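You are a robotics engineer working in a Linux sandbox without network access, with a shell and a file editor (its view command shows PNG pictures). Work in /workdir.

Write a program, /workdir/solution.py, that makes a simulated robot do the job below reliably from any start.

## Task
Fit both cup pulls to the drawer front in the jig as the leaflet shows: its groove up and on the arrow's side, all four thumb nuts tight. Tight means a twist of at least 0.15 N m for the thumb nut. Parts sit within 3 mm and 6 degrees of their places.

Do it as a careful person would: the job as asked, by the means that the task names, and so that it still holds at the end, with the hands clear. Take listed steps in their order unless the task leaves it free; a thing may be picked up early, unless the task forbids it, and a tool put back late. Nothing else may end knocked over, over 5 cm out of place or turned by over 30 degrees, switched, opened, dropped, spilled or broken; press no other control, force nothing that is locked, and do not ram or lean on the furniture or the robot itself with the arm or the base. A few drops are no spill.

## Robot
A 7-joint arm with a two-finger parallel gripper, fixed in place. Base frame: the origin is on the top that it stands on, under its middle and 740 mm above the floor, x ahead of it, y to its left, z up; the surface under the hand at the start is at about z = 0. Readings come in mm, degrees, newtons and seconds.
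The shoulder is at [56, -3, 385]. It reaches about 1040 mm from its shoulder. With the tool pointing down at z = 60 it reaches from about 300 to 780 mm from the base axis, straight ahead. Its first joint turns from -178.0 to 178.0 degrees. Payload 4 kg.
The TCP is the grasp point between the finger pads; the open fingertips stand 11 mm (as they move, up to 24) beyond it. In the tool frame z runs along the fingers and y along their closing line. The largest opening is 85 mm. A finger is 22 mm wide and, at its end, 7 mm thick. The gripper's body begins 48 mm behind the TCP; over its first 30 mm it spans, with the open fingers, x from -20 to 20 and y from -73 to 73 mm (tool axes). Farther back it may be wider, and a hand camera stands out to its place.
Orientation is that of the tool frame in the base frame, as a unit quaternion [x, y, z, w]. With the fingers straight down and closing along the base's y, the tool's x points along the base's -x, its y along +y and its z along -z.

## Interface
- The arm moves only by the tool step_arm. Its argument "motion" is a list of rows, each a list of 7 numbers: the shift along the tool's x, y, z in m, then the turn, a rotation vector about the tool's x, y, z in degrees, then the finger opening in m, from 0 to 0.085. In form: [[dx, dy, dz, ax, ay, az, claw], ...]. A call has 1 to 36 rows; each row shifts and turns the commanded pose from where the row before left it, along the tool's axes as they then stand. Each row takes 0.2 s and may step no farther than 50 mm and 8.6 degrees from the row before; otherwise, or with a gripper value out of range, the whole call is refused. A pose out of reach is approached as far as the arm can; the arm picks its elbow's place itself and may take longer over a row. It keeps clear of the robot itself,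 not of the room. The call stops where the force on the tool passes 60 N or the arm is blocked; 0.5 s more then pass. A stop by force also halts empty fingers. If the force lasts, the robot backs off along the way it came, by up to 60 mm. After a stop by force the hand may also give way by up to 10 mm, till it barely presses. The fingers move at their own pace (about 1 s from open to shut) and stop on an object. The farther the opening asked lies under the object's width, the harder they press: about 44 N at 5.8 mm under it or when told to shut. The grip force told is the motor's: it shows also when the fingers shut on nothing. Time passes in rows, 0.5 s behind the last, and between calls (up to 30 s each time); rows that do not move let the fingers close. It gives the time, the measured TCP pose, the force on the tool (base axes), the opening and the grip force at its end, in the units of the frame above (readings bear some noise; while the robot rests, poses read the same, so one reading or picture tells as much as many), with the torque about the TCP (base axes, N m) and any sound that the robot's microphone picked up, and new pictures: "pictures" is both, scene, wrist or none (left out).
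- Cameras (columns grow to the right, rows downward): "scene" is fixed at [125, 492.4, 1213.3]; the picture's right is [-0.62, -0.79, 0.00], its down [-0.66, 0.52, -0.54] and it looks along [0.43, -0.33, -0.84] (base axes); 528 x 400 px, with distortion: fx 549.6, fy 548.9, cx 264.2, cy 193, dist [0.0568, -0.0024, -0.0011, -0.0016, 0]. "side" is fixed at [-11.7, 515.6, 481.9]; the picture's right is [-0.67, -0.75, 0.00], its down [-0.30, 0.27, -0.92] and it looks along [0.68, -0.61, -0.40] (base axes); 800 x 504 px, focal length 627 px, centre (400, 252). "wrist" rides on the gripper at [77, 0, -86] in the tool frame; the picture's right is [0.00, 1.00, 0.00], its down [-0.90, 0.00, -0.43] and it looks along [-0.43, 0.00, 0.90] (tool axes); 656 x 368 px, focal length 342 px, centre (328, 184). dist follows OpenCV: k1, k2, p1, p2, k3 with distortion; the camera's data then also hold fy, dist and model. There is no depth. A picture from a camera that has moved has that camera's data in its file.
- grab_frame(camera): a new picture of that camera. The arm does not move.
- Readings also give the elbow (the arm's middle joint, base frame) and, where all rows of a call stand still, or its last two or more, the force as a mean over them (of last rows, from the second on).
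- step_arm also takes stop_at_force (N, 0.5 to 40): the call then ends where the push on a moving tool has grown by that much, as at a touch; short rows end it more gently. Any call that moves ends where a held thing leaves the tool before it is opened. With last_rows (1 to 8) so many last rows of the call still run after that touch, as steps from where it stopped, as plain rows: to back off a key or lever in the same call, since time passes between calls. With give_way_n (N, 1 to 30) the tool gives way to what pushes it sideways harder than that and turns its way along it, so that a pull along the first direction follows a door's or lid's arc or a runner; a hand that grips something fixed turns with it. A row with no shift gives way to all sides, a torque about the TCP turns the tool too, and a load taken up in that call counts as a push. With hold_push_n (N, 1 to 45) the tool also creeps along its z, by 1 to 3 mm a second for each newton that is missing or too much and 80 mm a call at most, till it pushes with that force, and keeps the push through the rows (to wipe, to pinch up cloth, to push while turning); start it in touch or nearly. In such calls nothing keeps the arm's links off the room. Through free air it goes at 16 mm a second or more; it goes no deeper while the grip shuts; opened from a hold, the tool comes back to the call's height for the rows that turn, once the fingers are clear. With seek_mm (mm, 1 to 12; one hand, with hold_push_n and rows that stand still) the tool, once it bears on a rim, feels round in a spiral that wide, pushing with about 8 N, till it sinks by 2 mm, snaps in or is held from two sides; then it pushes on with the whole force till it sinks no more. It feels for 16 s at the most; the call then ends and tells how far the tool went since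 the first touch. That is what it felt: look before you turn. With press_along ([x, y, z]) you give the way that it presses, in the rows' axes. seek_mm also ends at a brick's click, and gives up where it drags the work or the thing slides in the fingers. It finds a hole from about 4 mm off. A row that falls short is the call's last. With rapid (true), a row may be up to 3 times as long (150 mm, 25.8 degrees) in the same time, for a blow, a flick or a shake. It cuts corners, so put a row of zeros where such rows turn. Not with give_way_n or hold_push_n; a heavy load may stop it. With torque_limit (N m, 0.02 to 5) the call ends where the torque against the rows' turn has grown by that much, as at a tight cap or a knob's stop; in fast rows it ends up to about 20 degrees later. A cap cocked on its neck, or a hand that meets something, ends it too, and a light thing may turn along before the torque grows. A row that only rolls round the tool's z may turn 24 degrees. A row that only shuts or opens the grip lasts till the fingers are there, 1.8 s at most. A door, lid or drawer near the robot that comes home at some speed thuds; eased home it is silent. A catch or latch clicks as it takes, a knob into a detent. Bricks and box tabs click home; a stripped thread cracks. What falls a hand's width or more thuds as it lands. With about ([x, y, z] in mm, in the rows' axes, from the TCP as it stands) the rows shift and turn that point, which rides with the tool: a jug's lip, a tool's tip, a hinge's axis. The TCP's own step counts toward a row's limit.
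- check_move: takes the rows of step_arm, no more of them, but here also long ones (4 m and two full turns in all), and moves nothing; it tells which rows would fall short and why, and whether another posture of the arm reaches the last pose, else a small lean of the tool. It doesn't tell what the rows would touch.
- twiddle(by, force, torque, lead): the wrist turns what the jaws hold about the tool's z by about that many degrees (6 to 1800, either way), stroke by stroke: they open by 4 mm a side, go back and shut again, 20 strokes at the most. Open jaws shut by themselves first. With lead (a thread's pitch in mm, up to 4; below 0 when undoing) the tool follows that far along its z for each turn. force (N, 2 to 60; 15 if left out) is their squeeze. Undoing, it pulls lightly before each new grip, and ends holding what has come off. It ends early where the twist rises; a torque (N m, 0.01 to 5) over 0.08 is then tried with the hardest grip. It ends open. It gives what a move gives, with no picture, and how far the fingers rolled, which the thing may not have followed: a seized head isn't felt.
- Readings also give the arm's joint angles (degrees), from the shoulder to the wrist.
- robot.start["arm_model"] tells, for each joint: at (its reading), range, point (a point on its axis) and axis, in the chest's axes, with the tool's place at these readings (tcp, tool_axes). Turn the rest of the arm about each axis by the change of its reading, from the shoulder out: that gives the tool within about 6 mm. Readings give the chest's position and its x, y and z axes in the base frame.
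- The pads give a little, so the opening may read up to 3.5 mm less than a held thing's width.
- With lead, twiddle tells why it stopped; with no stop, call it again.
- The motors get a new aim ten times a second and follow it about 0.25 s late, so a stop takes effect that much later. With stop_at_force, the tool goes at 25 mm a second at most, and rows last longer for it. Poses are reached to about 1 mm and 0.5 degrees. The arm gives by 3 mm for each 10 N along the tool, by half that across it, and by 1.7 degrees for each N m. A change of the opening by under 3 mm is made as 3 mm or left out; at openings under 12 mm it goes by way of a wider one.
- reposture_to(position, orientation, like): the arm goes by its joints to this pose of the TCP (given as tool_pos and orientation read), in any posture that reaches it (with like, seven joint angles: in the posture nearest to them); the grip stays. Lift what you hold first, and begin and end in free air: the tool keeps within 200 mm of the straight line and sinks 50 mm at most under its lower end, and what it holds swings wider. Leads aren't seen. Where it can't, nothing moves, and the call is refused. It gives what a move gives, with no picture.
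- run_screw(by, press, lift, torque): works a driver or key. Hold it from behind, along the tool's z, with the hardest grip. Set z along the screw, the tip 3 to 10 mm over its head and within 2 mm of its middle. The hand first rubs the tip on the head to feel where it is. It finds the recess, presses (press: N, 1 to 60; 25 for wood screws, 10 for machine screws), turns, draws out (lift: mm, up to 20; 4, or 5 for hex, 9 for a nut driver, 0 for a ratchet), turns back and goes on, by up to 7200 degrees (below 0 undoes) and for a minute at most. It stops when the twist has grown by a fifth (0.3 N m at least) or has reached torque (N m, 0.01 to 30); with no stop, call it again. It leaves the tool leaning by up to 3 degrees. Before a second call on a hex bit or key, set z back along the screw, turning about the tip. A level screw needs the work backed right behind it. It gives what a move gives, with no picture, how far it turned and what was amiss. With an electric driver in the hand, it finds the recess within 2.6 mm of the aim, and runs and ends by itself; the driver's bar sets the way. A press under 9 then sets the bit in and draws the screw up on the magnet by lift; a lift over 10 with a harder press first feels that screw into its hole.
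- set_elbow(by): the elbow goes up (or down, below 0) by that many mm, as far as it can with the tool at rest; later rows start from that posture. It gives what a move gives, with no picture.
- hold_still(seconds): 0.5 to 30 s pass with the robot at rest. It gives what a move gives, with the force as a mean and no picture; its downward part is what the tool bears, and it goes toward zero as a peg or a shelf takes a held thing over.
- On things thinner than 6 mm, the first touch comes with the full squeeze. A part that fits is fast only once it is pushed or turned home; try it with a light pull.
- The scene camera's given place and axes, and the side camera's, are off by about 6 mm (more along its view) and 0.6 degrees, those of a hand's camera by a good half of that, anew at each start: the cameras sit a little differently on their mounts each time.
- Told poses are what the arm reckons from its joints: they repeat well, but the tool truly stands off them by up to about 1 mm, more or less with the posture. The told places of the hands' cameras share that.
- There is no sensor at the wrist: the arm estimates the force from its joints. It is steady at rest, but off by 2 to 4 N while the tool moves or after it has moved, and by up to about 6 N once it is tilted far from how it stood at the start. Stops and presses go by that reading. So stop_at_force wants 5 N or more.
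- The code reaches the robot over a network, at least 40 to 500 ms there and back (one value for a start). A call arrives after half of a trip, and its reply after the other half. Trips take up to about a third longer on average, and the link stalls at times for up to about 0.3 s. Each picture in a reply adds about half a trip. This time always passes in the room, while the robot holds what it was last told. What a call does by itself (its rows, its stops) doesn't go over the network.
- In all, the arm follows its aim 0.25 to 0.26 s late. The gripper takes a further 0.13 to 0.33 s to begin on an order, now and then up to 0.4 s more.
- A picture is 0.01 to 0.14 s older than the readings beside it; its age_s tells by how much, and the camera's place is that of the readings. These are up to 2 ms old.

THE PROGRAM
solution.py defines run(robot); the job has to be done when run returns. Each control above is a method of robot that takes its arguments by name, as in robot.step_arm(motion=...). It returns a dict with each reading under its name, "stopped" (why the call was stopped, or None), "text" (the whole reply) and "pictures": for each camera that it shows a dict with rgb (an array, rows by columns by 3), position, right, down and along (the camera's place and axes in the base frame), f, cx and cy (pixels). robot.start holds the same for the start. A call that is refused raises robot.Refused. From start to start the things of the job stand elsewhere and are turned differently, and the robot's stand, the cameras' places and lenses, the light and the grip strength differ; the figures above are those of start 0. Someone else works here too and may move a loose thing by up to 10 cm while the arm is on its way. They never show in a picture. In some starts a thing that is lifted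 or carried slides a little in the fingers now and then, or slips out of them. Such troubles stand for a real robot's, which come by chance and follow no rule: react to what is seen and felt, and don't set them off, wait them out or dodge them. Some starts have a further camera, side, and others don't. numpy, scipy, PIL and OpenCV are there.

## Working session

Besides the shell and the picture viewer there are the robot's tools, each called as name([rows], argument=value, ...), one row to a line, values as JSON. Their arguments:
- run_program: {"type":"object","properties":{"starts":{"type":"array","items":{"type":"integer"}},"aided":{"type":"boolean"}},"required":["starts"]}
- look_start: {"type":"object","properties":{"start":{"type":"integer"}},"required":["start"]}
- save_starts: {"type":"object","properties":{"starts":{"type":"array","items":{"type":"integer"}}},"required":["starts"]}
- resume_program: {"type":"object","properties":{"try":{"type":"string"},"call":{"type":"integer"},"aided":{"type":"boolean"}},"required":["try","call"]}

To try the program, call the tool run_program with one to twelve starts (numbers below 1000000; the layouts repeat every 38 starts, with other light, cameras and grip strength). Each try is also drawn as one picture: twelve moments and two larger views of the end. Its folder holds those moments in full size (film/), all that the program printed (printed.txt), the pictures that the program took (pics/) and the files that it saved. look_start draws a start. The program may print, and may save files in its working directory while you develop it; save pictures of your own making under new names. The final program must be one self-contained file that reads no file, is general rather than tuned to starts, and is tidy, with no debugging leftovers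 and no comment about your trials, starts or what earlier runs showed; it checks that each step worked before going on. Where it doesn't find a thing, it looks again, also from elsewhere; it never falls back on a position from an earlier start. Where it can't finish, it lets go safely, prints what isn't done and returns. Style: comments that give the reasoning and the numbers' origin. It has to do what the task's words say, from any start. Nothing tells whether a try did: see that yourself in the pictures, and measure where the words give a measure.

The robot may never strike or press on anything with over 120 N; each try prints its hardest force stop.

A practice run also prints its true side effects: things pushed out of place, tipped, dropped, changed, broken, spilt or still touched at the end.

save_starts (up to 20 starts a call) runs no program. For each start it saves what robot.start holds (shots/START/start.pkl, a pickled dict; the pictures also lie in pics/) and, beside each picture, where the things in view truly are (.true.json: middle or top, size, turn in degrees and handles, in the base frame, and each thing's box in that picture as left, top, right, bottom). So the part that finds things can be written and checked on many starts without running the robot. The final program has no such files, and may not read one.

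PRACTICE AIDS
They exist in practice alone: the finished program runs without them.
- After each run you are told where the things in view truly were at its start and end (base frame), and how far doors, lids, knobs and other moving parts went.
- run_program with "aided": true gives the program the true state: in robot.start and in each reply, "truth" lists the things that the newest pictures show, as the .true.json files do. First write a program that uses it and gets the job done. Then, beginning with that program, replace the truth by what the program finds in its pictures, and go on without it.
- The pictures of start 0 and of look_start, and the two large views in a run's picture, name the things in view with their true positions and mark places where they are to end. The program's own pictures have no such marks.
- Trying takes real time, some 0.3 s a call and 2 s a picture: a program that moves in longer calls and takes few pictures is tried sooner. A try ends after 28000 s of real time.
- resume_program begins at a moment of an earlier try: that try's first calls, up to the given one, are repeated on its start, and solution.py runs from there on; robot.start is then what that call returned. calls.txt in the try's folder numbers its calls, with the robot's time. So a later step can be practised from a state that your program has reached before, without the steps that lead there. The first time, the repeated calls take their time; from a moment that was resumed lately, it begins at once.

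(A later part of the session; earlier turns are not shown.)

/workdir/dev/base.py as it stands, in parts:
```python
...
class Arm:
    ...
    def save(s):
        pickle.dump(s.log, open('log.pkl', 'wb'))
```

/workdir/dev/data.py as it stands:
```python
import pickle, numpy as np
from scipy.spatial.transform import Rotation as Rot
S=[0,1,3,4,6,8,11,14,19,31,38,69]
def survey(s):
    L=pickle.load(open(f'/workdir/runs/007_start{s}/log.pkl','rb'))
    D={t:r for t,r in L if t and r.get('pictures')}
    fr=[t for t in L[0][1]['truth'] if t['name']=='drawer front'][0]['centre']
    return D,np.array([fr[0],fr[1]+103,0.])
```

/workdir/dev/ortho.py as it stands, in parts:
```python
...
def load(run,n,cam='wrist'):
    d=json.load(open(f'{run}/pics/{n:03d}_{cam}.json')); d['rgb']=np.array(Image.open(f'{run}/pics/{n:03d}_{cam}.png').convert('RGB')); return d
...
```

View /workdir/v/a.png

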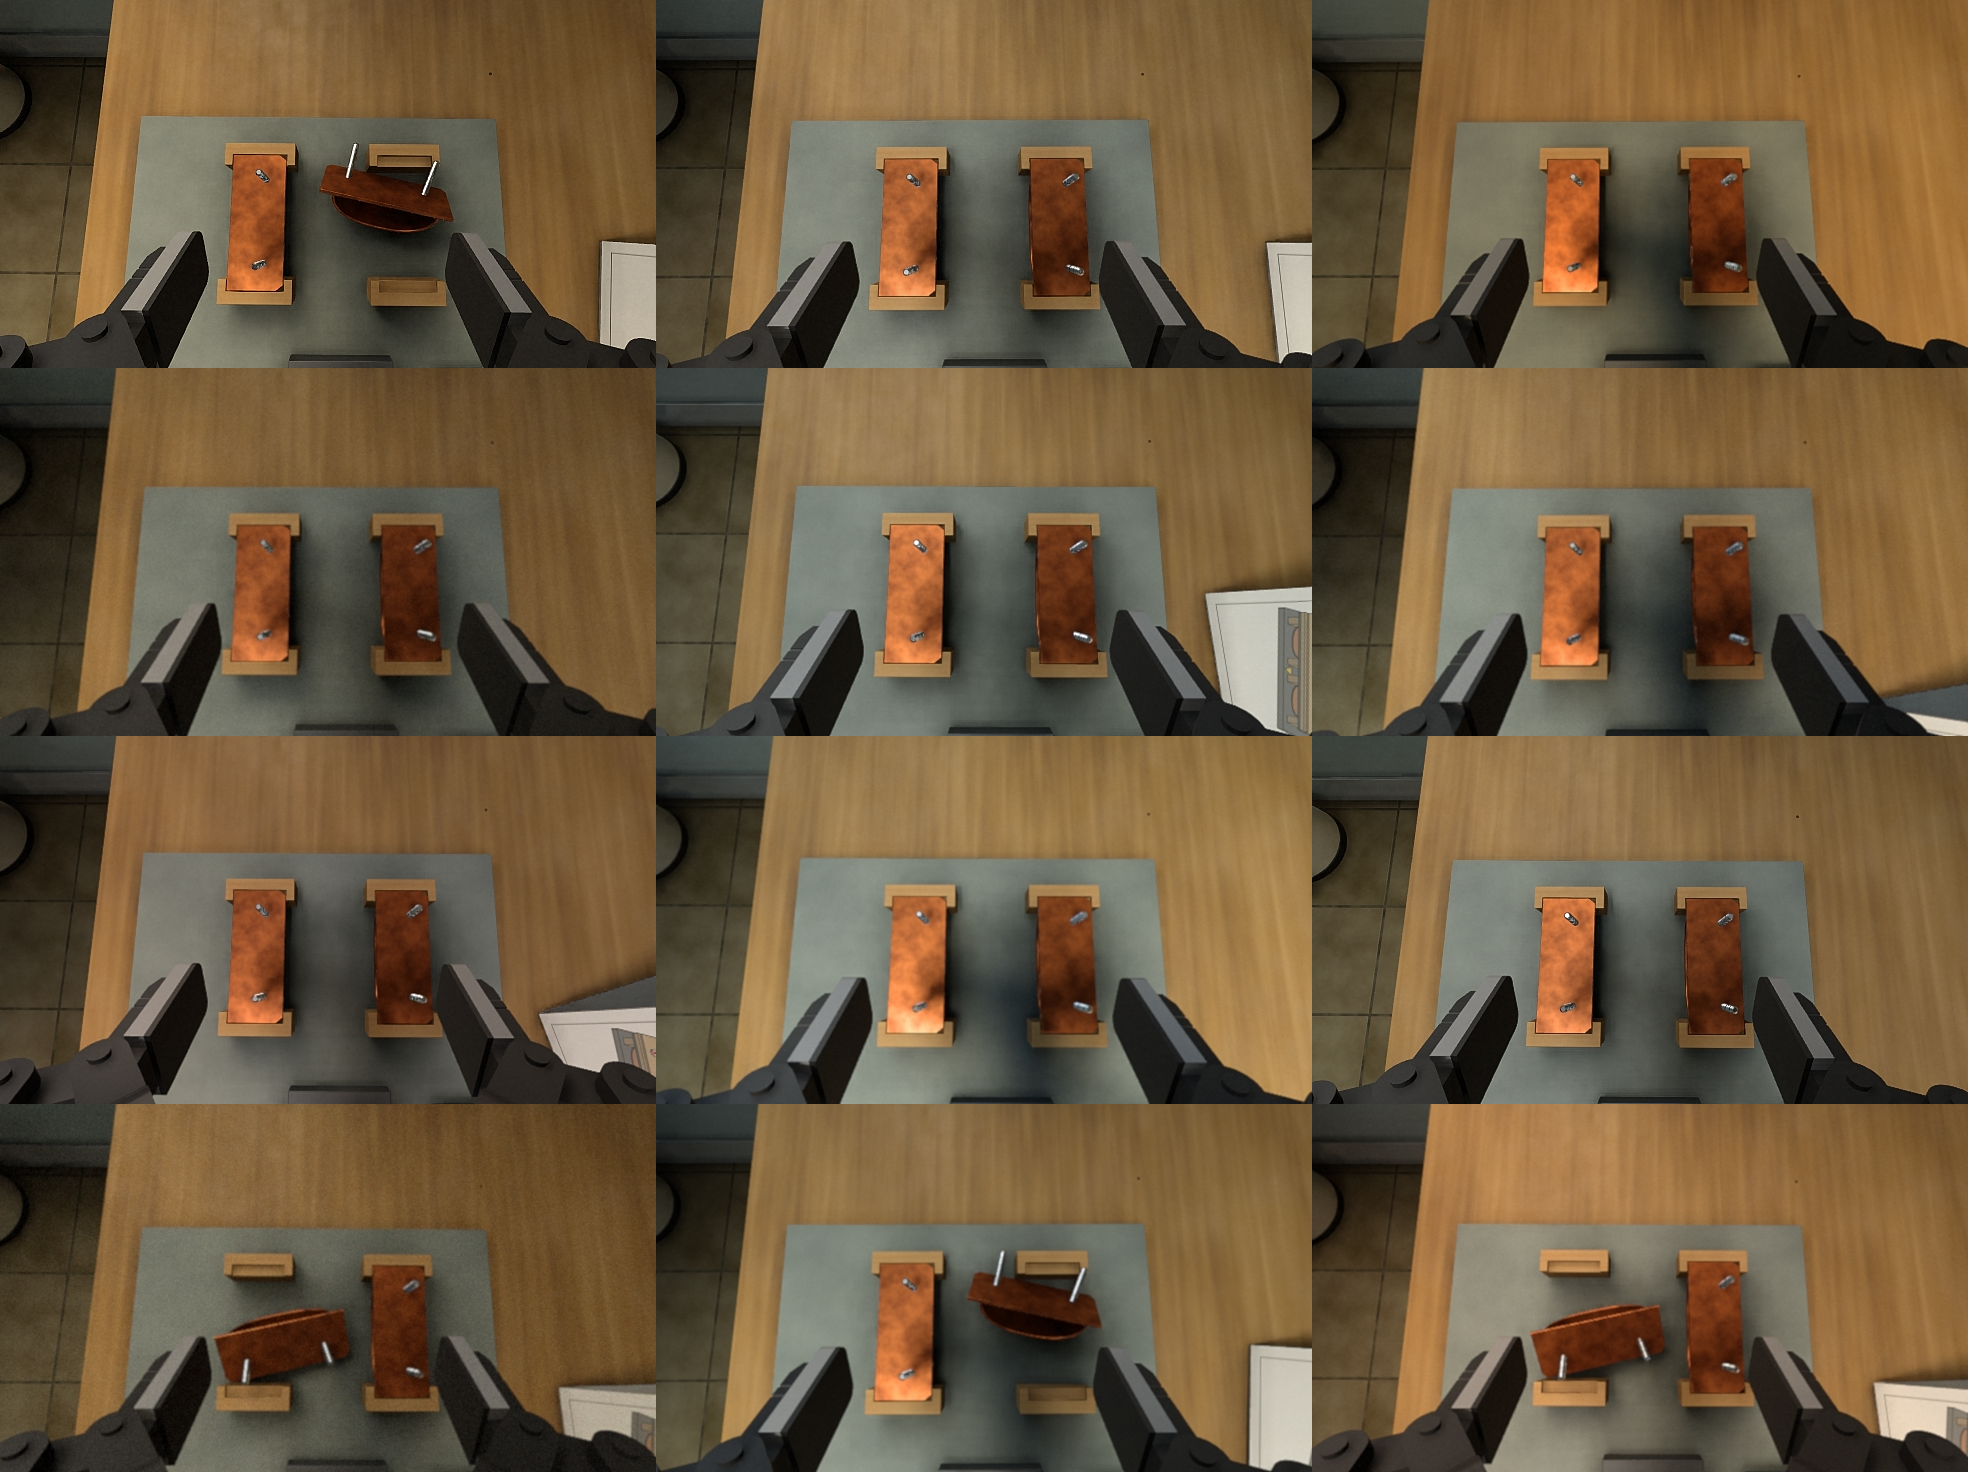

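```bash
cd /workdir; cat > dev/p1_geom.py <<'EOF'
import math

import cv2
import numpy as np
from scipy.spatial.transform import Rotation


# ------------------------------------------------------------------ poses (mm, degrees)

def frame(at=(0, 0, 0), turn=(0, 0, 0)):
    """A 4 x 4 pose from a position and a rotation vector."""
    pose = np.eye(4)
    pose[:3, :3] = Rotation.from_rotvec(np.asarray(turn, float), degrees=True).as_matrix()
    pose[:3, 3] = at
    return pose


def shift(x=0.0, y=0.0, z=0.0):
    return frame((x, y, z))


def turn(x=0.0, y=0.0, z=0.0):
    return frame(turn=(x, y, z))


def inverse(pose):
    out = np.eye(4)
    out[:3, :3] = pose[:3, :3].T
    out[:3, 3] = -pose[:3, :3].T @ pose[:3, 3]
    return out


def carry(pose, points):
    return np.asarray(points, float) @ pose[:3, :3].T + pose[:3, 3]


def rotvec(pose):
    return Rotation.from_matrix(pose[:3, :3]).as_rotvec(degrees=True)


def yaw_of(pose):
    return math.degrees(math.atan2(pose[1, 0], pose[0, 0]))


def tilt_of(pose):
    """How far the pose's z stands off the vertical."""
    return math.degrees(math.acos(np.clip(pose[2, 2], -1, 1)))


def wrap(angle, period=360.0):
    return (angle + period / 2) % period - period / 2


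def flat(x, y, z, yaw=0.0):
    return frame((x, y, z), (0, 0, yaw))


def hand(x, y, z, yaw=0.0, lean=0.0):
    """A tool pose with the fingers down.  At yaw 0 they close along y and the camera is on
    the far side, which is the middle of the last joint's range.  A lean points them outward."""
    return flat(x, y, z, yaw) @ turn(y=-lean) @ turn(x=180)


def tip_length(opening):
    """How far the fingertips stand beyond the TCP: they swing on links of 57 mm, from 11 mm
    when open to 24 mm when nearly shut."""
    return math.sqrt(57.0 ** 2 - (opening / 2 - 5.5) ** 2) - 32.8

EOF
cat > dev/p2_vision.py <<'EOF'

# ------------------------------------------------------------------ the hand camera

# The camera's nominal mount (robot data); its axes are the picture's right, down and along.
NOMINAL_MOUNT = shift(77, 0, -86) @ turn(y=-25.5) @ turn(z=90)

# Colour weights that are high on a thing and low beside it; ANY takes an edge of any colours.
LIGHT = (0.7, 0.3, 0.0)
DARK = (-0.7, -0.3, 0.0)
WARM = (1.0, 0.0, -1.0)
GREY = (-0.7, 0.0, 1.2)
COPPER = (1.0, -1.5, 0.0)
BRASS = (0.8, 0.7, -1.7)
ANY = (0.0, 0.0, 0.0)


def tool_pose(reply):
    """The tool's pose; a picture's axes are told more finely than the quaternion."""
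    pose = np.eye(4)
    picture = (reply.get("pictures") or {}).get("wrist")
    if picture:
        axes = np.array([picture["right"], picture["down"], picture["along"]], float).T
        pose[:3, :3] = Rotation.from_matrix(axes @ NOMINAL_MOUNT[:3, :3].T).as_matrix()
    else:
        pose[:3, :3] = Rotation.from_quat(reply["orientation"]).as_matrix()
    pose[:3, 3] = reply["tool_pos"]
    return pose


def box(x, y, z):
    return np.array([(a, b, c) for a in x for b in y for c in z], float)


def finger_boxes(opening):
    """Pad, finger and knuckle of either side as boxes in the tool frame."""
    tip, half = tip_length(opening), opening / 2
    for side in (-1, 1):
        yield box((-11, 11), (side * half, side * (half + 8)), (tip - 38, tip))
        yield box((-8, 8), (side * (half + 6), side * (half + 15)), (tip - 45, tip - 12))
        yield box((-19, 19), (side * (half - 1), side * (half + 45)), (tip - 62, tip - 43))


class View:
    """A picture of the hand camera with the pose that it was taken from."""

    def __init__(self, reply, mount=NOMINAL_MOUNT, balance=(1, 1, 1), margin=4):
        picture = reply["pictures"]["wrist"]
        self.rgb = picture["rgb"][..., :3].astype(np.float32) * np.float32(balance)
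        self.smooth = cv2.GaussianBlur(self.rgb, (0, 0), 0.7)
        self.focal = picture["f"]
        self.centre = np.array([picture["cx"], picture["cy"]]) - 0.5
        self.tool = tool_pose(reply)
        self.opening = reply["grip_width"]
        self.mount = mount
        self.camera = self.tool @ mount
        self.free = np.ones(self.rgb.shape[:2], np.uint8)
        for corners in finger_boxes(self.opening):
            self.hide(carry(self.tool, corners), margin)

    def pixels(self, in_camera):
        return in_camera[..., :2] / np.maximum(in_camera[..., 2:], 1.0) * self.focal + self.centre

    def project(self, points):
        return self.pixels(carry(inverse(self.camera), points))

    def on_plane(self, pixel, z):
        """Where the ray through a pixel meets the level plane at height z."""
        ray = self.camera[:3, :3] @ np.append((np.asarray(pixel) - self.centre) / self.focal, 1)
        return self.camera[:3, 3] + ray * (z - self.camera[2, 3]) / ray[2]

    def outline(self, points):
        return cv2.convexHull(np.round(np.clip(self.project(points), -4e3, 4e3)).astype(np.int32))

    def hide(self, points, margin=3):
        """Takes what lies behind this convex body out of use."""
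        hull = self.outline(points)
        cv2.fillConvexPoly(self.free, hull, 0)
        cv2.polylines(self.free, [hull], True, 0, 2 * margin)

    def usable(self, pixels, border=2):
        rows, columns = self.free.shape
        u, v = np.round(pixels[..., 0]).astype(int), np.round(pixels[..., 1]).astype(int)
        inside = (u >= border) & (u < columns - border) & (v >= border) & (v < rows - border)
        return inside & (self.free[np.clip(v, 0, rows - 1), np.clip(u, 0, columns - 1)] > 0)

    def sample(self, pixels, image=None):
        grid = np.ascontiguousarray(pixels, np.float32).reshape(-1, pixels.shape[-2], 2)
        values = cv2.remap(self.smooth if image is None else image, grid, None,
                           cv2.INTER_LINEAR, borderMode=cv2.BORDER_REPLICATE)
        return values.reshape(pixels.shape[:-1] + values.shape[2:])

    def plan(self, middle, half, z, scale):
        """The level plane at height z as seen from above (columns along x, rows along y):
        colours, where they are valid, and the place of the first pixel."""
        half = np.broadcast_to(half, 2)
        xs, ys = (m + np.arange(-h, h, 1 / scale) for m, h in zip(middle, half))
        points = np.stack([*np.meshgrid(xs, ys), np.full((len(ys), len(xs)), z)], -1)
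        pixels = self.project(points)
        return self.sample(pixels), self.usable(pixels), np.array([xs[0], ys[0]])


# ------------------------------------------------------------------ fitting edge models
# An edge model is an array with a row for each sample: point, direction and colour weights.
# Seen from the camera, the thing lies to the left of the direction.

def line(a, b, tone, step=2.0, trim=1.0):
    a, b = np.asarray(a, float), np.asarray(b, float)
    length = np.linalg.norm(b - a)
    along = np.linspace(trim, length - trim, max(2, round(length / step)))[:, None]
    direction = (b - a) / length
    return np.hstack([a + along * direction, np.tile([*direction, *tone], (len(along), 1))])


def polygon(corners, z, tone, step=2.0, skip=()):
    """The sides of a level face whose corners run counterclockwise."""
    count = len(corners)
    return np.vstack([line((*corners[i], z), (*corners[(i + 1) % count], z), tone, step)
                      for i in range(count) if i not in skip])


def circle(x, y, z, radius, tone, count=24, start=0.0, span=360.0):
    angle = np.radians(start + (np.arange(count) + 0.5) * span / count)
    cos, sin, one = np.cos(angle), np.sin(angle), np.ones(count)
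    return np.column_stack([x + radius * cos, y + radius * sin, z * one, -sin, cos, 0 * one,
                            np.outer(one, tone)])


def moved(pose, edges):
    return np.hstack([carry(pose, edges[:, :3]), edges[:, 3:6] @ pose[:3, :3].T, edges[:, 6:]])


def find_edges(view, to_camera, edges, reach):
    """Looks across each model edge, up to reach pixels far, for the picture's edge.  Gives
    the samples in sight, the pixels found, their normals and the contrast there."""
    seen = moved(to_camera, edges)
    at = view.pixels(seen[:, :3])
    along = view.pixels(seen[:, :3] + 0.1 * seen[:, 3:6]) - at
    along /= np.linalg.norm(along, axis=1, keepdims=True) + 1e-9
    inward = np.column_stack([along[:, 1], -along[:, 0]])
    keep = (seen[:, 2] > 20) & view.usable(at + 2 * inward) & view.usable(at - 2 * inward)
    edges, at, along, inward = edges[keep], at[keep], along[keep], inward[keep]
    if not len(edges):
        return edges, at, inward, np.zeros(0)
    steps = np.arange(-reach - 1.5, reach + 1.51, 0.5)
    across = at[:, None] + steps[None, :, None] * inward[:, None]
    profile = sum(view.sample(across + k * along[:, None]) for k in (-1, 0, 1)) / 3
    rise = profile[:, 4:] - profile[:, :-4]
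    tone = edges[:, 6:]
    slope = np.where(tone.any(1)[:, None], np.einsum("nsc,nc->ns", rise, tone),
                     np.linalg.norm(rise, axis=2) / 1.7)
    # Contrast is taken against the brightness nearby, so that it holds in the hand's shadow.
    slope /= profile.mean((1, 2))[:, None] + 15
    steps = steps[2:-2]
    peak = (slope[:, 1:-1] >= slope[:, :-2]) & (slope[:, 1:-1] >= slope[:, 2:])
    near = np.exp(-0.5 * (steps[1:-1] / reach) ** 2)
    best = np.argmax(np.where(peak, np.clip(slope[:, 1:-1], 0, None), 0) * near, 1) + 1
    rows = np.arange(len(edges))
    before, top, after = (slope[rows, best + k] for k in (-1, 0, 1))
    offset = steps[best] + 0.25 * np.clip((after - before) / (2 * top - before - after + 1e-9), -1, 1)
    return edges, at + offset[:, None] * inward, inward, np.where(peak[rows, best - 1], top, 0)


def fit(groups, spread, reaches=(6, 4, 2.5, 1.5), faint=0.05):
    """Robust least squares of edge models on pictures.  A group is a view, a model (an array,
    or a function of the camera's place in the model's frame) and a function that gives the
    model's pose in the camera's frame from the unknowns.  These start at zero and are
    expected within spread.  Gives the unknowns and, for each group, how many samples are in
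    sight and how many of them lie within a pixel of an edge."""
    spread = np.asarray(spread, float)
    unknown = np.zeros(len(spread))
    for reach in reaches:
        found = []
        for view, model, place in groups:
            pose = place(unknown)
            edges = model(inverse(pose)[:3, 3]) if callable(model) else model
            found.append(find_edges(view, pose, edges, reach))

        def misses(values):
            return [((view.pixels(carry(place(values), edges[:, :3])) - at) * normal).sum(1)
                    for (view, _, place), (edges, at, normal, _) in zip(groups, found)]

        trust = np.clip(np.concatenate([f[3] for f in found]) / faint - 0.5, 0, 2) / 2
        miss = np.concatenate(misses(unknown))
        slopes = np.column_stack([(np.concatenate(misses(unknown + 1e-3 * step)) - miss) / 1e-3
                                  for step in np.diag(spread)])
        change = np.zeros(len(spread))
        for width in (reach, reach / 2, reach / 3, reach / 3, reach / 3):
            weight = trust / (1 + ((miss + slopes @ change) / width) ** 2) ** 2
            weighted = slopes.T * weight
            change = -np.linalg.solve(weighted @ slopes + np.eye(len(spread)),
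                                      weighted @ miss + unknown / spread)
        unknown = unknown + change * spread
    support = [(len(miss), int(np.sum((np.abs(miss) < 1.0) & (f[3] > faint))))
               for miss, f in zip(misses(unknown), found)]
    return unknown, support


def fit_pose(views, model, guess, spread, reaches=(6, 4, 2.5, 1.5)):
    """Fits a thing's pose; spread is the room along and about the thing's own axes.  Gives
    the pose, the share of the samples in sight that agree, and how many do."""
    spread = np.maximum(spread, 1e-4)

    def placer(view):
        first = inverse(view.camera) @ guess
        return lambda values: first @ frame(values[:3], values[3:])

    values, support = fit([(view, model, placer(view)) for view in views], spread, reaches)
    in_sight, agree = np.sum(support, 0)
    return guess @ frame(values[:3], values[3:]), agree / max(in_sight, 1), agree

EOF
cat > dev/lib.py <<'EOF'
import glob,sys
_src=''.join(open(f).read() for f in sorted(glob.glob('/workdir/dev/p[0-9]*_*.py')))
exec(compile(_src,'parts','exec'))
from PIL import Image
def draw(view,items,scale=2,crop=None,gain=1.0,mask=True):
    im=np.clip(view.rgb*gain,0,255).astype(np.uint8)
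    if mask: im=np.where(view.free[...,None]>0,im,im//2+np.uint8([0,0,50]))
    im=cv2.resize(np.ascontiguousarray(im),None,fx=scale,fy=scale,interpolation=cv2.INTER_CUBIC)
    for pose,model,*c in items:
        e=model((inverse(pose)@view.camera)[:3,3]) if callable(model) else model
        for u,v in (view.project(carry(pose,e[:,:3]))+.5)*scale-.5:
            if abs(u)<9999 and abs(v)<9999: cv2.circle(im,(int(round(u*8)),int(round(v*8))),8,c[0] if c else (0,255,0),-1,shift=3)
    if crop: im=im[int(crop[1]*scale):int(crop[3]*scale),int(crop[0]*scale):int(crop[2]*scale)]
    return im
def tile(ims,cols,path):
    h=max(i.shape[0] for i in ims); w=max(i.shape[1] for i in ims)
    M=np.zeros((h*((len(ims)+cols-1)//cols),w*cols,3),np.uint8)
    for k,i in enumerate(ims): M[h*(k//cols):h*(k//cols)+i.shape[0],w*(k%cols):w*(k%cols)+i.shape[1]]=i
    Image.fromarray(M).save('/workdir/v/'+path)
np.set_printoptions(precision=2,suppress=True,linewidth=160)
EOF
cat > dev/t1.py <<'EOF'
from lib import *
from data import *
def jig_model(xi=13.5,xo=136.5,w=18,hw=28,z=54):
    E=[]
    for s in (1,-1):
        for back,d in ((xi,1),(xo,-1)):
            x0,x1=sorted((s*back,s*(back+d*w)))
            open_hi = s*d>0
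            E.append(polygon([(x0,-hw),(x1,-hw),(x1,hw),(x0,hw)],z,LIGHT,skip=(1,) if open_hi else (3,)))
            if open_hi: E+= [line((x1,-hw,z),(x1,-21.5,z),LIGHT),line((x1,21.5,z),(x1,hw,z),LIGHT)]
            else: E+= [line((x0,hw,z),(x0,21.5,z),LIGHT),line((x0,-21.5,z),(x0,-hw,z),LIGHT)]
    return np.vstack(E)
if __name__=='__main__':
  A=[]
  for s in S:
    D,J=survey(s)
    for t in D:
        r=D[t];R=Rot.from_quat(r['orientation']).as_matrix(); A.append(R.T@r['pictures']['wrist']['along'])
  print(np.degrees(np.arctan2(-np.mean(A,0)[0],np.mean(A,0)[2])),np.mean(A,0)[1]*57)
  M=jig_model()
  for s in S:
    D,J=survey(s)
    for mode in 'ab':
        V=[View(D[t],margin=12) for t in ['over','c0','c1','c2','c3','near','far']]
        if mode=='b':
            for v,t in zip(V,['over','c0','c1','c2','c3','near','far']):
                v.tool[:3,3]=D[t]['pictures']['wrist']['position']-v.tool[:3,:3]@np.array([76.7,0,-86.1])
        def pl(v): return lambda x: inverse(v.tool@frame(x[:3])@NOMINAL_MOUNT@frame(turn=x[3:6]))@flat(*J)@frame(x[6:9],x[9:12])
        x,sup=fit([(v,M,pl(v)) for v in V],[3,3,3,.5,.5,.5,2,2,2,.1,.1,.5],(14,10,7,5,3,2,1.5))
        print(s,mode,x,[round(b/max(a,1),2) for a,b in sup])
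EOF
cd dev; time python3 t1.py
```

```text
25.507953310358292 -0.002592344607562598
0 a [-2.96 -0.05 -1.   -0.17  0.05 -0.01  0.37 -0.69  0.95 -0.02  0.05 -0.25] [0.99, 0.88, 0.73, 0.98, 0.82, 0.43, 0.95]
0 b [-3.16 -0.32 -1.61 -0.17  0.06 -0.01 -0.76 -0.24  1.63 -0.03 -0.06 -0.26] [0.99, 0.78, 0.84, 0.78, 0.84, 0.54, 1.0]
1 a [-1.58  2.68  0.67 -0.04 -0.24  0.22 -0.08 -0.01  1.76 -0.03 -0.13 -0.04] [1.0, 0.78, 0.83, 0.77, 0.84, 0.68, 0.85]
1 b [-1.75  2.21  0.78 -0.02 -0.16  0.26 -0.72  0.88  1.47 -0.01 -0.08 -0.07] [1.0, 0.9, 0.84, 0.76, 0.81, 0.52, 0.95]
3 a [ 1.26 -0.29 -4.81  0.08 -0.24 -0.07  0.11  0.34  1.    0.01  0.03  0.1 ] [1.0, 0.84, 0.81, 0.83, 0.84, 0.67, 0.92]
3 b [ 1.04 -0.64 -4.36  0.06 -0.19  0.09 -0.64  0.89  0.42  0.01  0.06 -0.02] [1.0, 0.79, 0.87, 0.83, 0.83, 0.66, 0.95]
4 a [-2.71 -4.62 -1.87  0.13  0.09  0.09 -0.1   0.18  0.97 -0.01 -0.07 -0.06] [0.88, 0.8, 0.83, 0.72, 0.67, 0.69, 1.0]
4 b [-3.37 -4.85 -1.06  0.27  0.12  0.01  0.98 -0.34  0.13  0.   -0.01  0.02] [0.72, 0.81, 0.83, 0.75, 0.71, 0.69, 1.0]
6 a [-3.44 -0.67  4.19 -0.18 -0.15 -0.03 -0.13 -0.56  0.36 -0.03 -0.11  0.03] [1.0, 0.8, 0.82, 0.78, 0.84, 0.66, 1.0]
6 b [-3.59 -0.71  4.16 -0.2  -0.16 -0.03 -0.41  0.9   0.42 -0.02 -0.12  0.02] [1.0, 0.79, 0.83, 0.64, 0.84, 0.7, 1.0]
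8 a [-1.29 -3.1   2.5  -0.01 -0.08 -0.12  0.05  0.07  2.29 -0.   -0.14  0.11] [0.95, 0.78, 0.78, 0.78, 0.82, 0.65, 1.0]
8 b [-1.76 -3.55  2.75  0.05  0.02 -0.24  1.57  0.03  1.87  0.01 -0.15  0.26] [0.91, 0.79, 0.79, 0.82, 0.82, 0.63, 0.95]
11 a [-2.6   2.15 -4.82  0.03 -0.08 -0.32  0.8   0.16 -0.02 -0.01  0.02 -0.  ] [0.99, 0.79, 0.81, 0.82, 0.82, 0.69, 0.97]
11 b [-3.74  1.76 -6.06 -0.01 -0.01 -0.3  -0.24  0.65  0.61 -0.01 -0.1  -0.01] [0.98, 0.8, 0.83, 0.69, 0.82, 0.69, 0.97]
14 a [-2.32 -3.04  1.22  0.23 -0.09 -0.07 -0.06 -0.11  0.75 -0.01 -0.07  0.  ] [0.93, 0.79, 0.76, 0.72, 0.71, 0.63, 1.0]
14 b [-1.64 -3.01  0.94  0.08 -0.1  -0.17 -0.04  0.93  1.15 -0.02 -0.07  0.11] [0.87, 0.79, 0.75, 0.78, 0.8, 0.63, 0.98]
19 a [-0.64  2.98 -1.52  0.16 -0.54 -0.11 -0.38  0.77  1.13 -0.03 -0.12 -0.06] [1.0, 0.84, 0.84, 0.78, 0.84, 0.65, 1.0]
19 b [-0.58  2.77 -1.31  0.15 -0.5  -0.17  0.53  1.31  0.92 -0.03 -0.13  0.03] [1.0, 0.94, 0.82, 0.78, 0.84, 0.91, 1.0]
31 a [-0.03  1.03 -8.79  0.45  0.32 -0.11 -0.87 -0.43  1.6  -0.02 -0.07 -0.12] [0.8, 0.78, 0.83, 0.71, 0.83, 0.68, 0.99]
31 b [-0.06  0.96 -9.17  0.46  0.34 -0.08 -0.75 -1.25  1.52 -0.02 -0.05 -0.15] [0.77, 0.81, 0.83, 0.73, 0.83, 0.67, 1.0]
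38 a [-1.01  3.    1.32 -0.18  0.27 -0.01 -0.39  0.19  1.35 -0.   -0.07 -0.08] [1.0, 0.85, 0.79, 0.76, 0.76, 0.64, 0.95]
38 b [-0.98  2.89  1.   -0.2   0.28 -0.11 -1.46  0.9   1.62 -0.01 -0.11  0.02] [1.0, 0.78, 0.79, 0.76, 0.83, 0.65, 0.95]
69 a [ 1.32  0.15 -9.73  0.14  0.11 -0.03 -0.11 -0.41  1.97 -0.01 -0.06 -0.01] [1.0, 0.86, 0.83, 0.78, 0.78, 0.69, 1.0]
69 b [  2.42   0.57 -11.39   0.05   0.02  -0.01   1.24  -0.55   1.76  -0.01  -0.1   -0.04] [1.0, 0.81, 0.83, 0.75, 0.84, 0.69, 1.0]
real	0m3.091s
user	0m3.022s
sys	0m0.176s
```

```bash
cd /workdir/dev; cat > t2.py <<'EOF'
from lib import *
from data import *
from t1 import jig_model
from scipy.optimize import least_squares
# free geometry: xi, inner-open, outer-open, xo, hw ; focal; distortion
def run(s,free_f=True,show=False):
    D,J=survey(s); tags=['over','c0','c1','c2','c3','near','far']
    V=[View(D[t],margin=8) for t in tags]
    M=jig_model()
    def pl(v): return lambda x: inverse(v.tool@frame(x[:3])@NOMINAL_MOUNT@frame(turn=x[3:6]))@flat(*J)@frame(x[6:9],x[9:12])
    x,sup=fit([(v,M,pl(v)) for v in V],[3,3,3,.5,.5,.5,2,2,2,.1,.1,.5],(14,10,7,5,3,2,1.5))
    F=[find_edges(v,pl(v)(x),M,3) for v in V]
    def res(y):
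        out=[]
        for v,(e,at,n,c) in zip(V,F):
            P=e[:,:3].copy(); ax=np.abs(P[:,0]); sg=np.sign(P[:,0]); isx=np.abs(e[:,4])>.5
            for k,x0 in enumerate((13.5,31.5,118.5,136.5)):
                P[:,0]+=np.where(isx&(np.abs(ax-x0)<.1),sg*y[12+k],0)
            P[:,1]+=np.where(~isx,np.sign(P[:,1])*y[16],0)
            Q=carry(pl(v)(y),P); q=Q[:,:2]/Q[:,2:]; q=q*(1+y[18]*(q**2).sum(1))[:,None]
            out.append(((q*v.focal*(1+y[17]/100)+v.centre+y[20:22]-at)*n).sum(1)[c>.08]-y[19])
        return np.concatenate(out+[y[9:11]/.03,y[20:22]/.03])
    r=least_squares(res,np.r_[x,np.zeros(10)],loss='cauchy',f_scale=.3)
    print(s,r.x[:9],'geo',r.x[12:17],'f%%%.2f k%.3f bias %.2f'%tuple(r.x[17:20]),'mad %.2f'%np.median(np.abs(r.fun)))
    if show:
        for v in V: v.camera=v.tool@frame(x[:3])@NOMINAL_MOUNT@frame(turn=x[3:6])
        tile([draw(V[k],[(flat(*J)@frame(x[6:9],x[9:12]),M)],3,c) for k,c in ((5,(220,40,440,240)),(3,(220,40,440,240)))],2,'a.png')
for s in S: run(s,show=s==69)
EOF
python3 t2.py
```

```text
0 [-2.54  0.43 -1.37 -0.17 -0.01 -0.    0.47 -0.76  0.24] geo [-0.41 -0.57  0.37  0.21 -0.12] f%0.46 k0.002 bias 0.06 mad 0.20
1 [-1.46  2.57  1.93 -0.07 -0.21  0.18  0.17 -0.11  0.2 ] geo [-0.37 -0.52  0.94  0.74 -0.1 ] f%-0.25 k-0.003 bias 0.12 mad 0.13
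3 [ 1.98 -0.58 -4.83 -0.03 -0.21  0.01  0.06  0.44  0.56] geo [-0.44 -0.6   0.52  0.38 -0.08] f%0.08 k-0.002 bias 0.09 mad 0.12
4 [-2.31 -4.66 -1.5   0.12  0.07  0.09  0.28  0.19 -0.34] geo [-0.22 -0.7   0.63  0.09 -0.32] f%0.03 k0.008 bias 0.59 mad 0.15
6 [-2.78 -0.61  4.11 -0.24 -0.16 -0.01  0.09 -0.72 -0.58] geo [-0.37 -0.64  0.4   0.11 -0.2 ] f%0.41 k0.002 bias 0.19 mad 0.13
8 [-0.51 -3.1   3.55 -0.18 -0.09 -0.07  0.23  0.07  0.8 ] geo [-0.39 -0.61  0.79  0.59 -0.09] f%0.00 k-0.003 bias 0.29 mad 0.15
11 [-2.17  2.34 -4.85 -0.07 -0.11 -0.33  0.69  0.13 -0.1 ] geo [-0.47 -0.68  0.37  0.09 -0.22] f%0.10 k-0.003 bias 0.23 mad 0.13
14 [-1.09 -2.86  0.65  0.08 -0.12 -0.07  0.01 -0.12 -0.14] geo [-0.54 -0.51  0.56  0.5  -0.02] f%0.50 k0.001 bias 0.12 mad 0.14
19 [-0.5   2.74 -0.17  0.11 -0.47 -0.21 -0.17  0.69 -0.23] geo [-0.4  -0.54  0.73  0.6  -0.08] f%-0.24 k-0.004 bias 0.04 mad 0.10
31 [ 0.46  1.16 -8.95  0.51  0.3  -0.17 -0.56 -0.44 -0.24] geo [-0.28 -0.61  0.93  0.48 -0.16] f%-0.05 k0.012 bias 0.49 mad 0.17
38 [-0.73  3.32  1.9  -0.19  0.22 -0.08 -0.23  0.11  0.03] geo [-0.42 -0.6   0.6   0.36 -0.15] f%0.02 k0.001 bias 0.27 mad 0.13
69 [ 2.    0.46 -9.74  0.1   0.07 -0.06  0.08 -0.49  0.6 ] geo [-0.47 -0.41  0.7   0.61 -0.03] f%0.10 k0.004 bias 0.18 mad 0.13
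```

View /workdir/v/a.png

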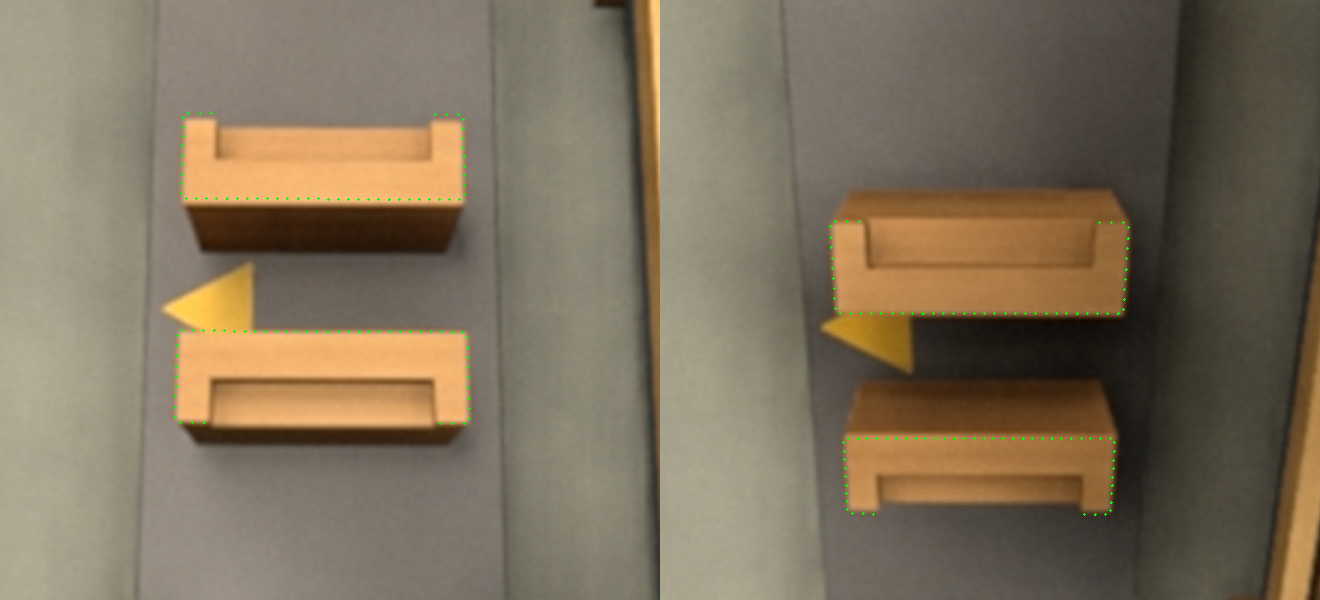

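```bash
cd /workdir/dev; python3 - <<'EOF'
s=open('p2_vision.py').read()
old=s[s.index("    steps = np.arange(-reach - 1.5"):s.index("def fit(groups")]
new='''    steps = np.arange(-reach - 2.5, reach + 2.51, 0.5)
    across = at[:, None] + steps[None, :, None] * inward[:, None]
    profile = sum(view.sample(across + k * along[:, None]) for k in (-1, 0, 1)) / 3
    rise = profile[:, 4:] - profile[:, :-4]
    tone = edges[:, 6:]
    slope = np.where(tone.any(1)[:, None], np.einsum("nsc,nc->ns", rise, tone),
                     np.linalg.norm(rise, axis=2) / 1.7)
    # Contrast is taken against the brightness nearby, so that it holds in the hand's shadow.
    slope /= profile.mean((1, 2))[:, None] + 15
    steps = steps[2:-2]
    peak = (slope[:, 3:-3] >= slope[:, 2:-4]) & (slope[:, 3:-3] >= slope[:, 4:-2])
    contrast = np.where(peak, np.clip(slope[:, 3:-3], 0, None), 0)
    best = np.argmax(contrast * np.exp(-0.5 * (steps[3:-3] / reach) ** 2), 1)
    rows = np.arange(len(edges))
    # The lens blurs light, not picture values: the edge's middle is found in linear light.
    light = sum(view.sample(across + k * along[:, None], view.linear) for k in (-1, 0, 1))
    window = (light[:, 4:] - light[:, :-4])[rows[:, None], best[:, None] + np.arange(7)]
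    window = np.einsum("nsc,nc->ns", window, window[:, 3])
    top = np.argmax(window[:, 1:-1], 1) + 1
    before, middle, after = (window[rows, top + k] for k in (-1, 0, 1))
    fine = np.clip((after - before) / np.maximum(2 * middle - before - after, 1e-12), -1, 1)
    offset = steps[best + top] + 0.25 * fine
    return edges, at + offset[:, None] * inward, inward, contrast[rows, best]


'''
s=s.replace(old,new)
s=s.replace("        self.focal = picture","        self.linear = cv2.GaussianBlur((self.rgb / 255) ** 2.2, (0, 0), 0.7)\n        self.focal = picture")
open('p2_vision.py','w').write(s)
EOF
sed -i 's/xi=13.5,xo=136.5/xi=13,xo=137/' t1.py; sed -i 's/(13.5,31.5,118.5,136.5)/(13,31,119,137)/' t2.py; python3 t2.py
```

```text
0 [-2.62  0.52 -0.88 -0.2  -0.04  0.02  0.49 -0.97  0.21] geo [ 0.14 -0.14 -0.01 -0.26 -0.21] f%0.27 k-0.001 bias 0.16 mad 0.20
1 [-1.45  2.53  1.96 -0.06 -0.2   0.14  0.19 -0.09  0.1 ] geo [ 0.14 -0.02  0.5   0.28 -0.08] f%-0.30 k-0.002 bias 0.08 mad 0.13
3 [ 1.91 -0.53 -4.67 -0.03 -0.22  0.    0.07  0.42  0.55] geo [ 0.12 -0.17  0.02 -0.2  -0.16] f%0.11 k-0.003 bias 0.02 mad 0.10
4 [-2.35 -4.62 -1.11  0.09  0.06  0.1   0.32  0.24 -0.24] geo [ 0.31 -0.28  0.06 -0.52 -0.36] f%-0.12 k0.007 bias 0.42 mad 0.14
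6 [-2.81 -0.63  4.13 -0.23 -0.15 -0.01  0.1  -0.66 -0.58] geo [ 0.16 -0.13 -0.09 -0.33 -0.19] f%0.31 k0.003 bias 0.09 mad 0.11
8 [-0.69 -3.06  3.73 -0.16 -0.1  -0.06  0.24  0.11  0.84] geo [ 0.2  -0.19  0.26 -0.01 -0.17] f%-0.03 k-0.004 bias 0.16 mad 0.12
11 [-2.29  2.37 -4.68 -0.06 -0.11 -0.34  0.72  0.13 -0.1 ] geo [ 0.13 -0.27 -0.02 -0.51 -0.33] f%0.02 k-0.003 bias 0.24 mad 0.11
14 [-1.35 -2.9   1.3   0.07 -0.11 -0.09  0.03 -0.1  -0.24] geo [ 0.07 -0.1   0.11 -0.09 -0.13] f%0.30 k-0.001 bias 0.03 mad 0.11
19 [-0.54  2.77 -0.35  0.13 -0.48 -0.2  -0.15  0.8  -0.18] geo [ 0.23 -0.16  0.34 -0.06 -0.2 ] f%-0.27 k-0.001 bias 0.19 mad 0.11
31 [ 0.4   1.12 -8.73  0.49  0.31 -0.18 -0.51 -0.4  -0.17] geo [ 0.21 -0.05  0.32 -0.   -0.12] f%-0.16 k0.012 bias 0.17 mad 0.15
38 [-0.93  3.35  2.25 -0.18  0.22 -0.08 -0.18  0.12 -0.04] geo [ 0.15 -0.16  0.13 -0.15 -0.16] f%-0.16 k0.001 bias 0.11 mad 0.09
69 [ 1.94  0.51 -9.83  0.12  0.06 -0.03  0.11 -0.58  0.69] geo [ 0.13  0.05  0.18  0.04 -0.1 ] f%0.08 k0.005 bias 0.03 mad 0.13
```

```bash
cd /workdir/dev; cat > cal.py <<'EOF'
from lib import *
from data import *
from t1 import jig_model
import os,pickle
def calib(s):
    D,J=survey(s); tags=['over','c0','c1','c2','c3','near','far']
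    V=[View(D[t],margin=8) for t in tags]; M=jig_model()
    def pl(v): return lambda x: inverse(v.tool@frame(x[:3])@NOMINAL_MOUNT@frame(turn=x[3:6]))@flat(*J)@frame(x[6:9],x[9:12])
    x,sup=fit([(v,M,pl(v)) for v in V],[3,3,5,.5,.5,.5,2,2,2,.03,.03,.5],(14,10,7,5,3,2,1.5))
    return frame(x[:3])@NOMINAL_MOUNT@frame(turn=x[3:6]), flat(*J)@frame(x[6:9],x[9:12])
if not os.path.exists('cal.pkl'): pickle.dump({s:calib(s) for s in S},open('cal.pkl','wb'))
CAL=pickle.load(open('cal.pkl','rb'))
def views(s):
    D,J=survey(s); return {t:View(r,CAL[s][0]) for t,r in D.items()},CAL[s][1]
def measure(name,obs,reach=3):
    """obs: (view,pose,edges); solves in-plane inward offset and z"""
    A=[];b=[]
    for v,pose,e in obs:
        T=inverse(v.camera)@pose
        e,at,n,c=find_edges(v,T,e,reach); k=c>.06; e,at,n=e[k],at[k],n[k]
        if not len(e): continue
        f=lambda d:((v.pixels(carry(T,e[:,:3]+d))-at)*n).sum(1)
        inw=np.column_stack([-e[:,4],e[:,3],0*e[:,0]])
        A.append(np.column_stack([f(inw)-f(0),f(np.array([0,0,1]))-f(0)])); b.append(-f(0))
    A=np.vstack(A);b=np.concatenate(b);w=np.ones(len(b))
    for i in range(10):
        x=np.linalg.solve((A.T*w)@A+np.diag([0,1e-2]),(A.T*w)@b); w=1/(1+((A@x-b)/.5)**2)
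    w1=np.ones(len(b))
    for i in range(10):
        x1=(A[:,0]*w1)@b/((A[:,0]*w1)@A[:,0]); w1=1/(1+((A[:,0]*x1-b)/.5)**2)
    print(name,'inward %.2f dz %.2f'%tuple(x),'| z fixed: %.2f'%x1,'n',len(b),'mad %.2f'%np.median(np.abs(A@x-b)))
EOF
cat > t3.py <<'EOF'
from cal import *
A={s:views(s) for s in S}
def obs(tags,off,e,ss=S): return [(A[s][0][t],A[s][1]@off,e) for s in ss for t in tags]
I=np.eye(4); jt=['c0','c1','c2','c3','near','far']
for sx in (1,-1):
  measure('pocket end 127.5',obs(jt,turn(z=90-90*sx),line((127.5,20,54),(127.5,-20,54),LIGHT)))
  measure('pocket end 22.5',obs(jt,turn(z=90-90*sx),line((22.5,-20,54),(22.5,20,54),LIGHT)))
measure('pocket side 21.5',obs(jt,I,np.vstack([line((23,21.5,54),(31,21.5,54),LIGHT),line((31,-21.5,54),(23,-21.5,54),LIGHT),line((-31,21.5,54),(-23,21.5,54),LIGHT),line((-23,-21.5,54),(-31,-21.5,54),LIGHT)])))
measure('pocket floor edge',obs(jt,I,np.vstack([line((31,-20,51),(31,20,51),LIGHT),line((-31,20,51),(-31,-20,51),LIGHT),line((119,20,51),(119,-20,51),LIGHT),line((-119,-20,51),(-119,20,51),LIGHT)])))
measure('base sides',obs(jt,I,polygon([(-160,-40),(160,-40),(160,40),(-160,40)],23,ANY,skip=(1,3))))
measure('arrow',obs(jt,I,polygon([(-10.5,15),(10.5,15),(0,36)],23,BRASS,skip=(1,2))),5)
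measure('arrow',obs(jt,I,polygon([(-10.5,15),(10.5,15),(0,36)],23,BRASS,skip=(0,))),5)
F=shift(0,-103,0); ft=['over','front','c0','c2','near','far']
measure('front y-',obs(ft,F,line((-150,-29,35),(150,-29,35),LIGHT)))
measure('front y+',obs(ft,F,line((150,29,35),(-150,29,35),LIGHT)))
measure('front x+',obs(ft,F,line((150,-29,35),(150,15,35),LIGHT)))
measure('front x-',obs(ft,F,line((-150,15,35),(-150,-29,35),LIGHT)))
measure('groove 18',obs(ft,F,line((150,18,35),(-150,18,35),LIGHT)))
measure('groove 23',obs(ft,F,line((-150,23,35),(150,23,35),LIGHT)))
for x in (-107,-43,43,107):
    o=[fit_pose([A[s][0][t] for t in ft],circle(0,0,0,3.1,DARK),A[s][1]@F@shift(x,-6,35),[1,1,0,0,0,0])[0] for s in S]
    print('hole',np.median([(inverse(A[s][1]@F)@p)[:3,3] for s,p in zip(S,o)],0))
    measure('hole r3.1',[(A[s][0][t],p,circle(0,0,0,3.1,DARK)) for s,p in zip(S,o) for t in ft])
ok=[1,3,4,6,8,11,14,19]; pt=['pulls','pullL','pullR']
plate=polygon([(-52,-16),(-48,-21),(48,-21),(52,-16),(52,21),(-52,21)],38,COPPER)
PP={(s,y):fit_pose([A[s][0][t] for t in pt],plate,A[s][1]@shift(265,y,0),[1,1,1,0,0,.5]) for s in ok for y in (-50,65)}
for k,p in PP.items(): print(k,(inverse(A[k[0]][1])@p[0])[:3,3],round(p[1],2),end='; ')
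po=lambda e:[(A[s][0][t],p[0],e) for (s,y),p in PP.items() for t in pt]
print()
measure('plate y-',po(line((-44,-21,38),(44,-21,38),COPPER)))
measure('plate y+',po(line((44,21,38),(-44,21,38),COPPER)))
measure('plate x+',po(line((52,-15,38),(52,21,38),COPPER)))
measure('plate x-',po(line((-52,21,38),(-52,-15,38),COPPER)))
measure('chamfer',po(np.vstack([line((48,-21,38),(52,-16,38),COPPER),line((-52,-16,38),(-48,-21,38),COPPER)])))
measure('rest back',po(np.vstack([line((62,-28,38),(62,28,38),LIGHT),line((-62,28,38),(-62,-28,38),LIGHT)])))
ims=[]
for s in (1,3,11):
    v=A[s][0]['washer']; ims.append(draw(v,[(A[s][1]@shift(-235,-15,20),np.vstack([circle(0,0,0,9,ANY),circle(0,0,0,3,ANY,12)]))],4,(270,130,390,250),mask=False))
    v=A[s][0]['nut']; ims.append(draw(v,[(A[s][1]@shift(-235,55,22),np.vstack([circle(0,0,0,11,ANY),circle(0,0,0,2.5,ANY,12)]))],4,(270,130,390,250),mask=False))
tile(ims[0::2]+ims[1::2],3,'a.png')
EOF
python3 t3.py
```

```text
pocket end 127.5 inward 0.39 dz -0.08 | z fixed: 0.35 n 720 mad 0.18
pocket end 22.5 inward 0.24 dz 0.33 | z fixed: 0.23 n 1097 mad 0.29
pocket end 127.5 inward 0.06 dz 0.29 | z fixed: 0.28 n 1011 mad 0.14
pocket end 22.5 inward 0.34 dz 0.23 | z fixed: 0.31 n 1190 mad 0.15
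pocket side 21.5 inward 0.34 dz 0.00 | z fixed: 0.34 n 1027 mad 0.25
pocket floor edge inward 0.01 dz -0.47 | z fixed: -0.06 n 4357 mad 0.16
base sides inward 0.33 dz 2.14 | z fixed: -0.03 n 17004 mad 0.59
arrow inward 0.95 dz 2.21 | z fixed: 1.05 n 513 mad 0.17
arrow inward -0.41 dz 2.86 | z fixed: -0.90 n 1312 mad 0.31
front y- inward -0.28 dz -0.22 | z fixed: -0.16 n 6982 mad 0.16
front y+ inward -0.01 dz -0.06 | z fixed: -0.03 n 7598 mad 0.19
front x+ inward 0.28 dz 0.90 | z fixed: -0.00 n 528 mad 0.14
front x- inward -0.16 dz -0.05 | z fixed: -0.12 n 609 mad 0.16
groove 18 inward -0.15 dz 0.23 | z fixed: -0.08 n 7131 mad 0.18
groove 23 inward -0.29 dz -0.28 | z fixed: -0.21 n 7341 mad 0.16
hole [-106.97   -6.07   35.  ]
hole r3.1 inward 0.10 dz -0.03 | z fixed: 0.10 n 495 mad 0.07
hole [-43.05  -6.09  35.  ]
hole r3.1 inward -0.04 dz -0.01 | z fixed: -0.04 n 1416 mad 0.13
hole [42.99 -6.11 35.  ]
hole r3.1 inward -0.04 dz -0.02 | z fixed: -0.04 n 1440 mad 0.17
hole [106.96  -6.08  35.  ]
hole r3.1 inward -0.01 dz 0.02 | z fixed: -0.01 n 864 mad 0.14
(1, -50) [265.86 -50.42   0.4 ] 0.73; (1, 65) [265.87  64.94   0.64] 0.79; (3, -50) [265.72 -50.48   0.72] 0.75; (3, 65) [265.92  64.5    0.8 ] 0.83; (4, -50) [265.61 -49.66   1.28] 0.68; (4, 65) [265.55  64.82   1.48] 0.73; (6, -50) [265.65 -50.2    0.8 ] 0.78; (6, 65) [265.78  64.59   0.9 ] 0.77; (8, -50) [265.61 -49.94   0.82] 0.72; (8, 65) [265.75  64.94   1.07] 0.77; (11, -50) [265.18 -50.06   0.79] 0.74; (11, 65) [265.44  65.07   0.61] 0.86; (14, -50) [265.6  -50.13   0.63] 0.73; (14, 65) [265.75  64.79   0.76] 0.72; (19, -50) [265.83 -49.84   1.18] 0.78; (19, 65) [265.84  65.09   1.32] 0.86; 
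plate y- inward 0.05 dz 0.01 | z fixed: 0.05 n 1931 mad 0.28
plate y+ inward 0.06 dz 0.05 | z fixed: 0.05 n 1881 mad 0.26
plate x+ inward -0.55 dz -1.81 | z fixed: -0.05 n 864 mad 0.18
plate x- inward -1.98 dz -2.10 | z fixed: -1.50 n 558 mad 0.37
chamfer inward -0.51 dz 0.37 | z fixed: -0.61 n 227 mad 1.56
rest back inward -2.21 dz -9.66 | z fixed: 1.03 n 2239 mad 0.38
```

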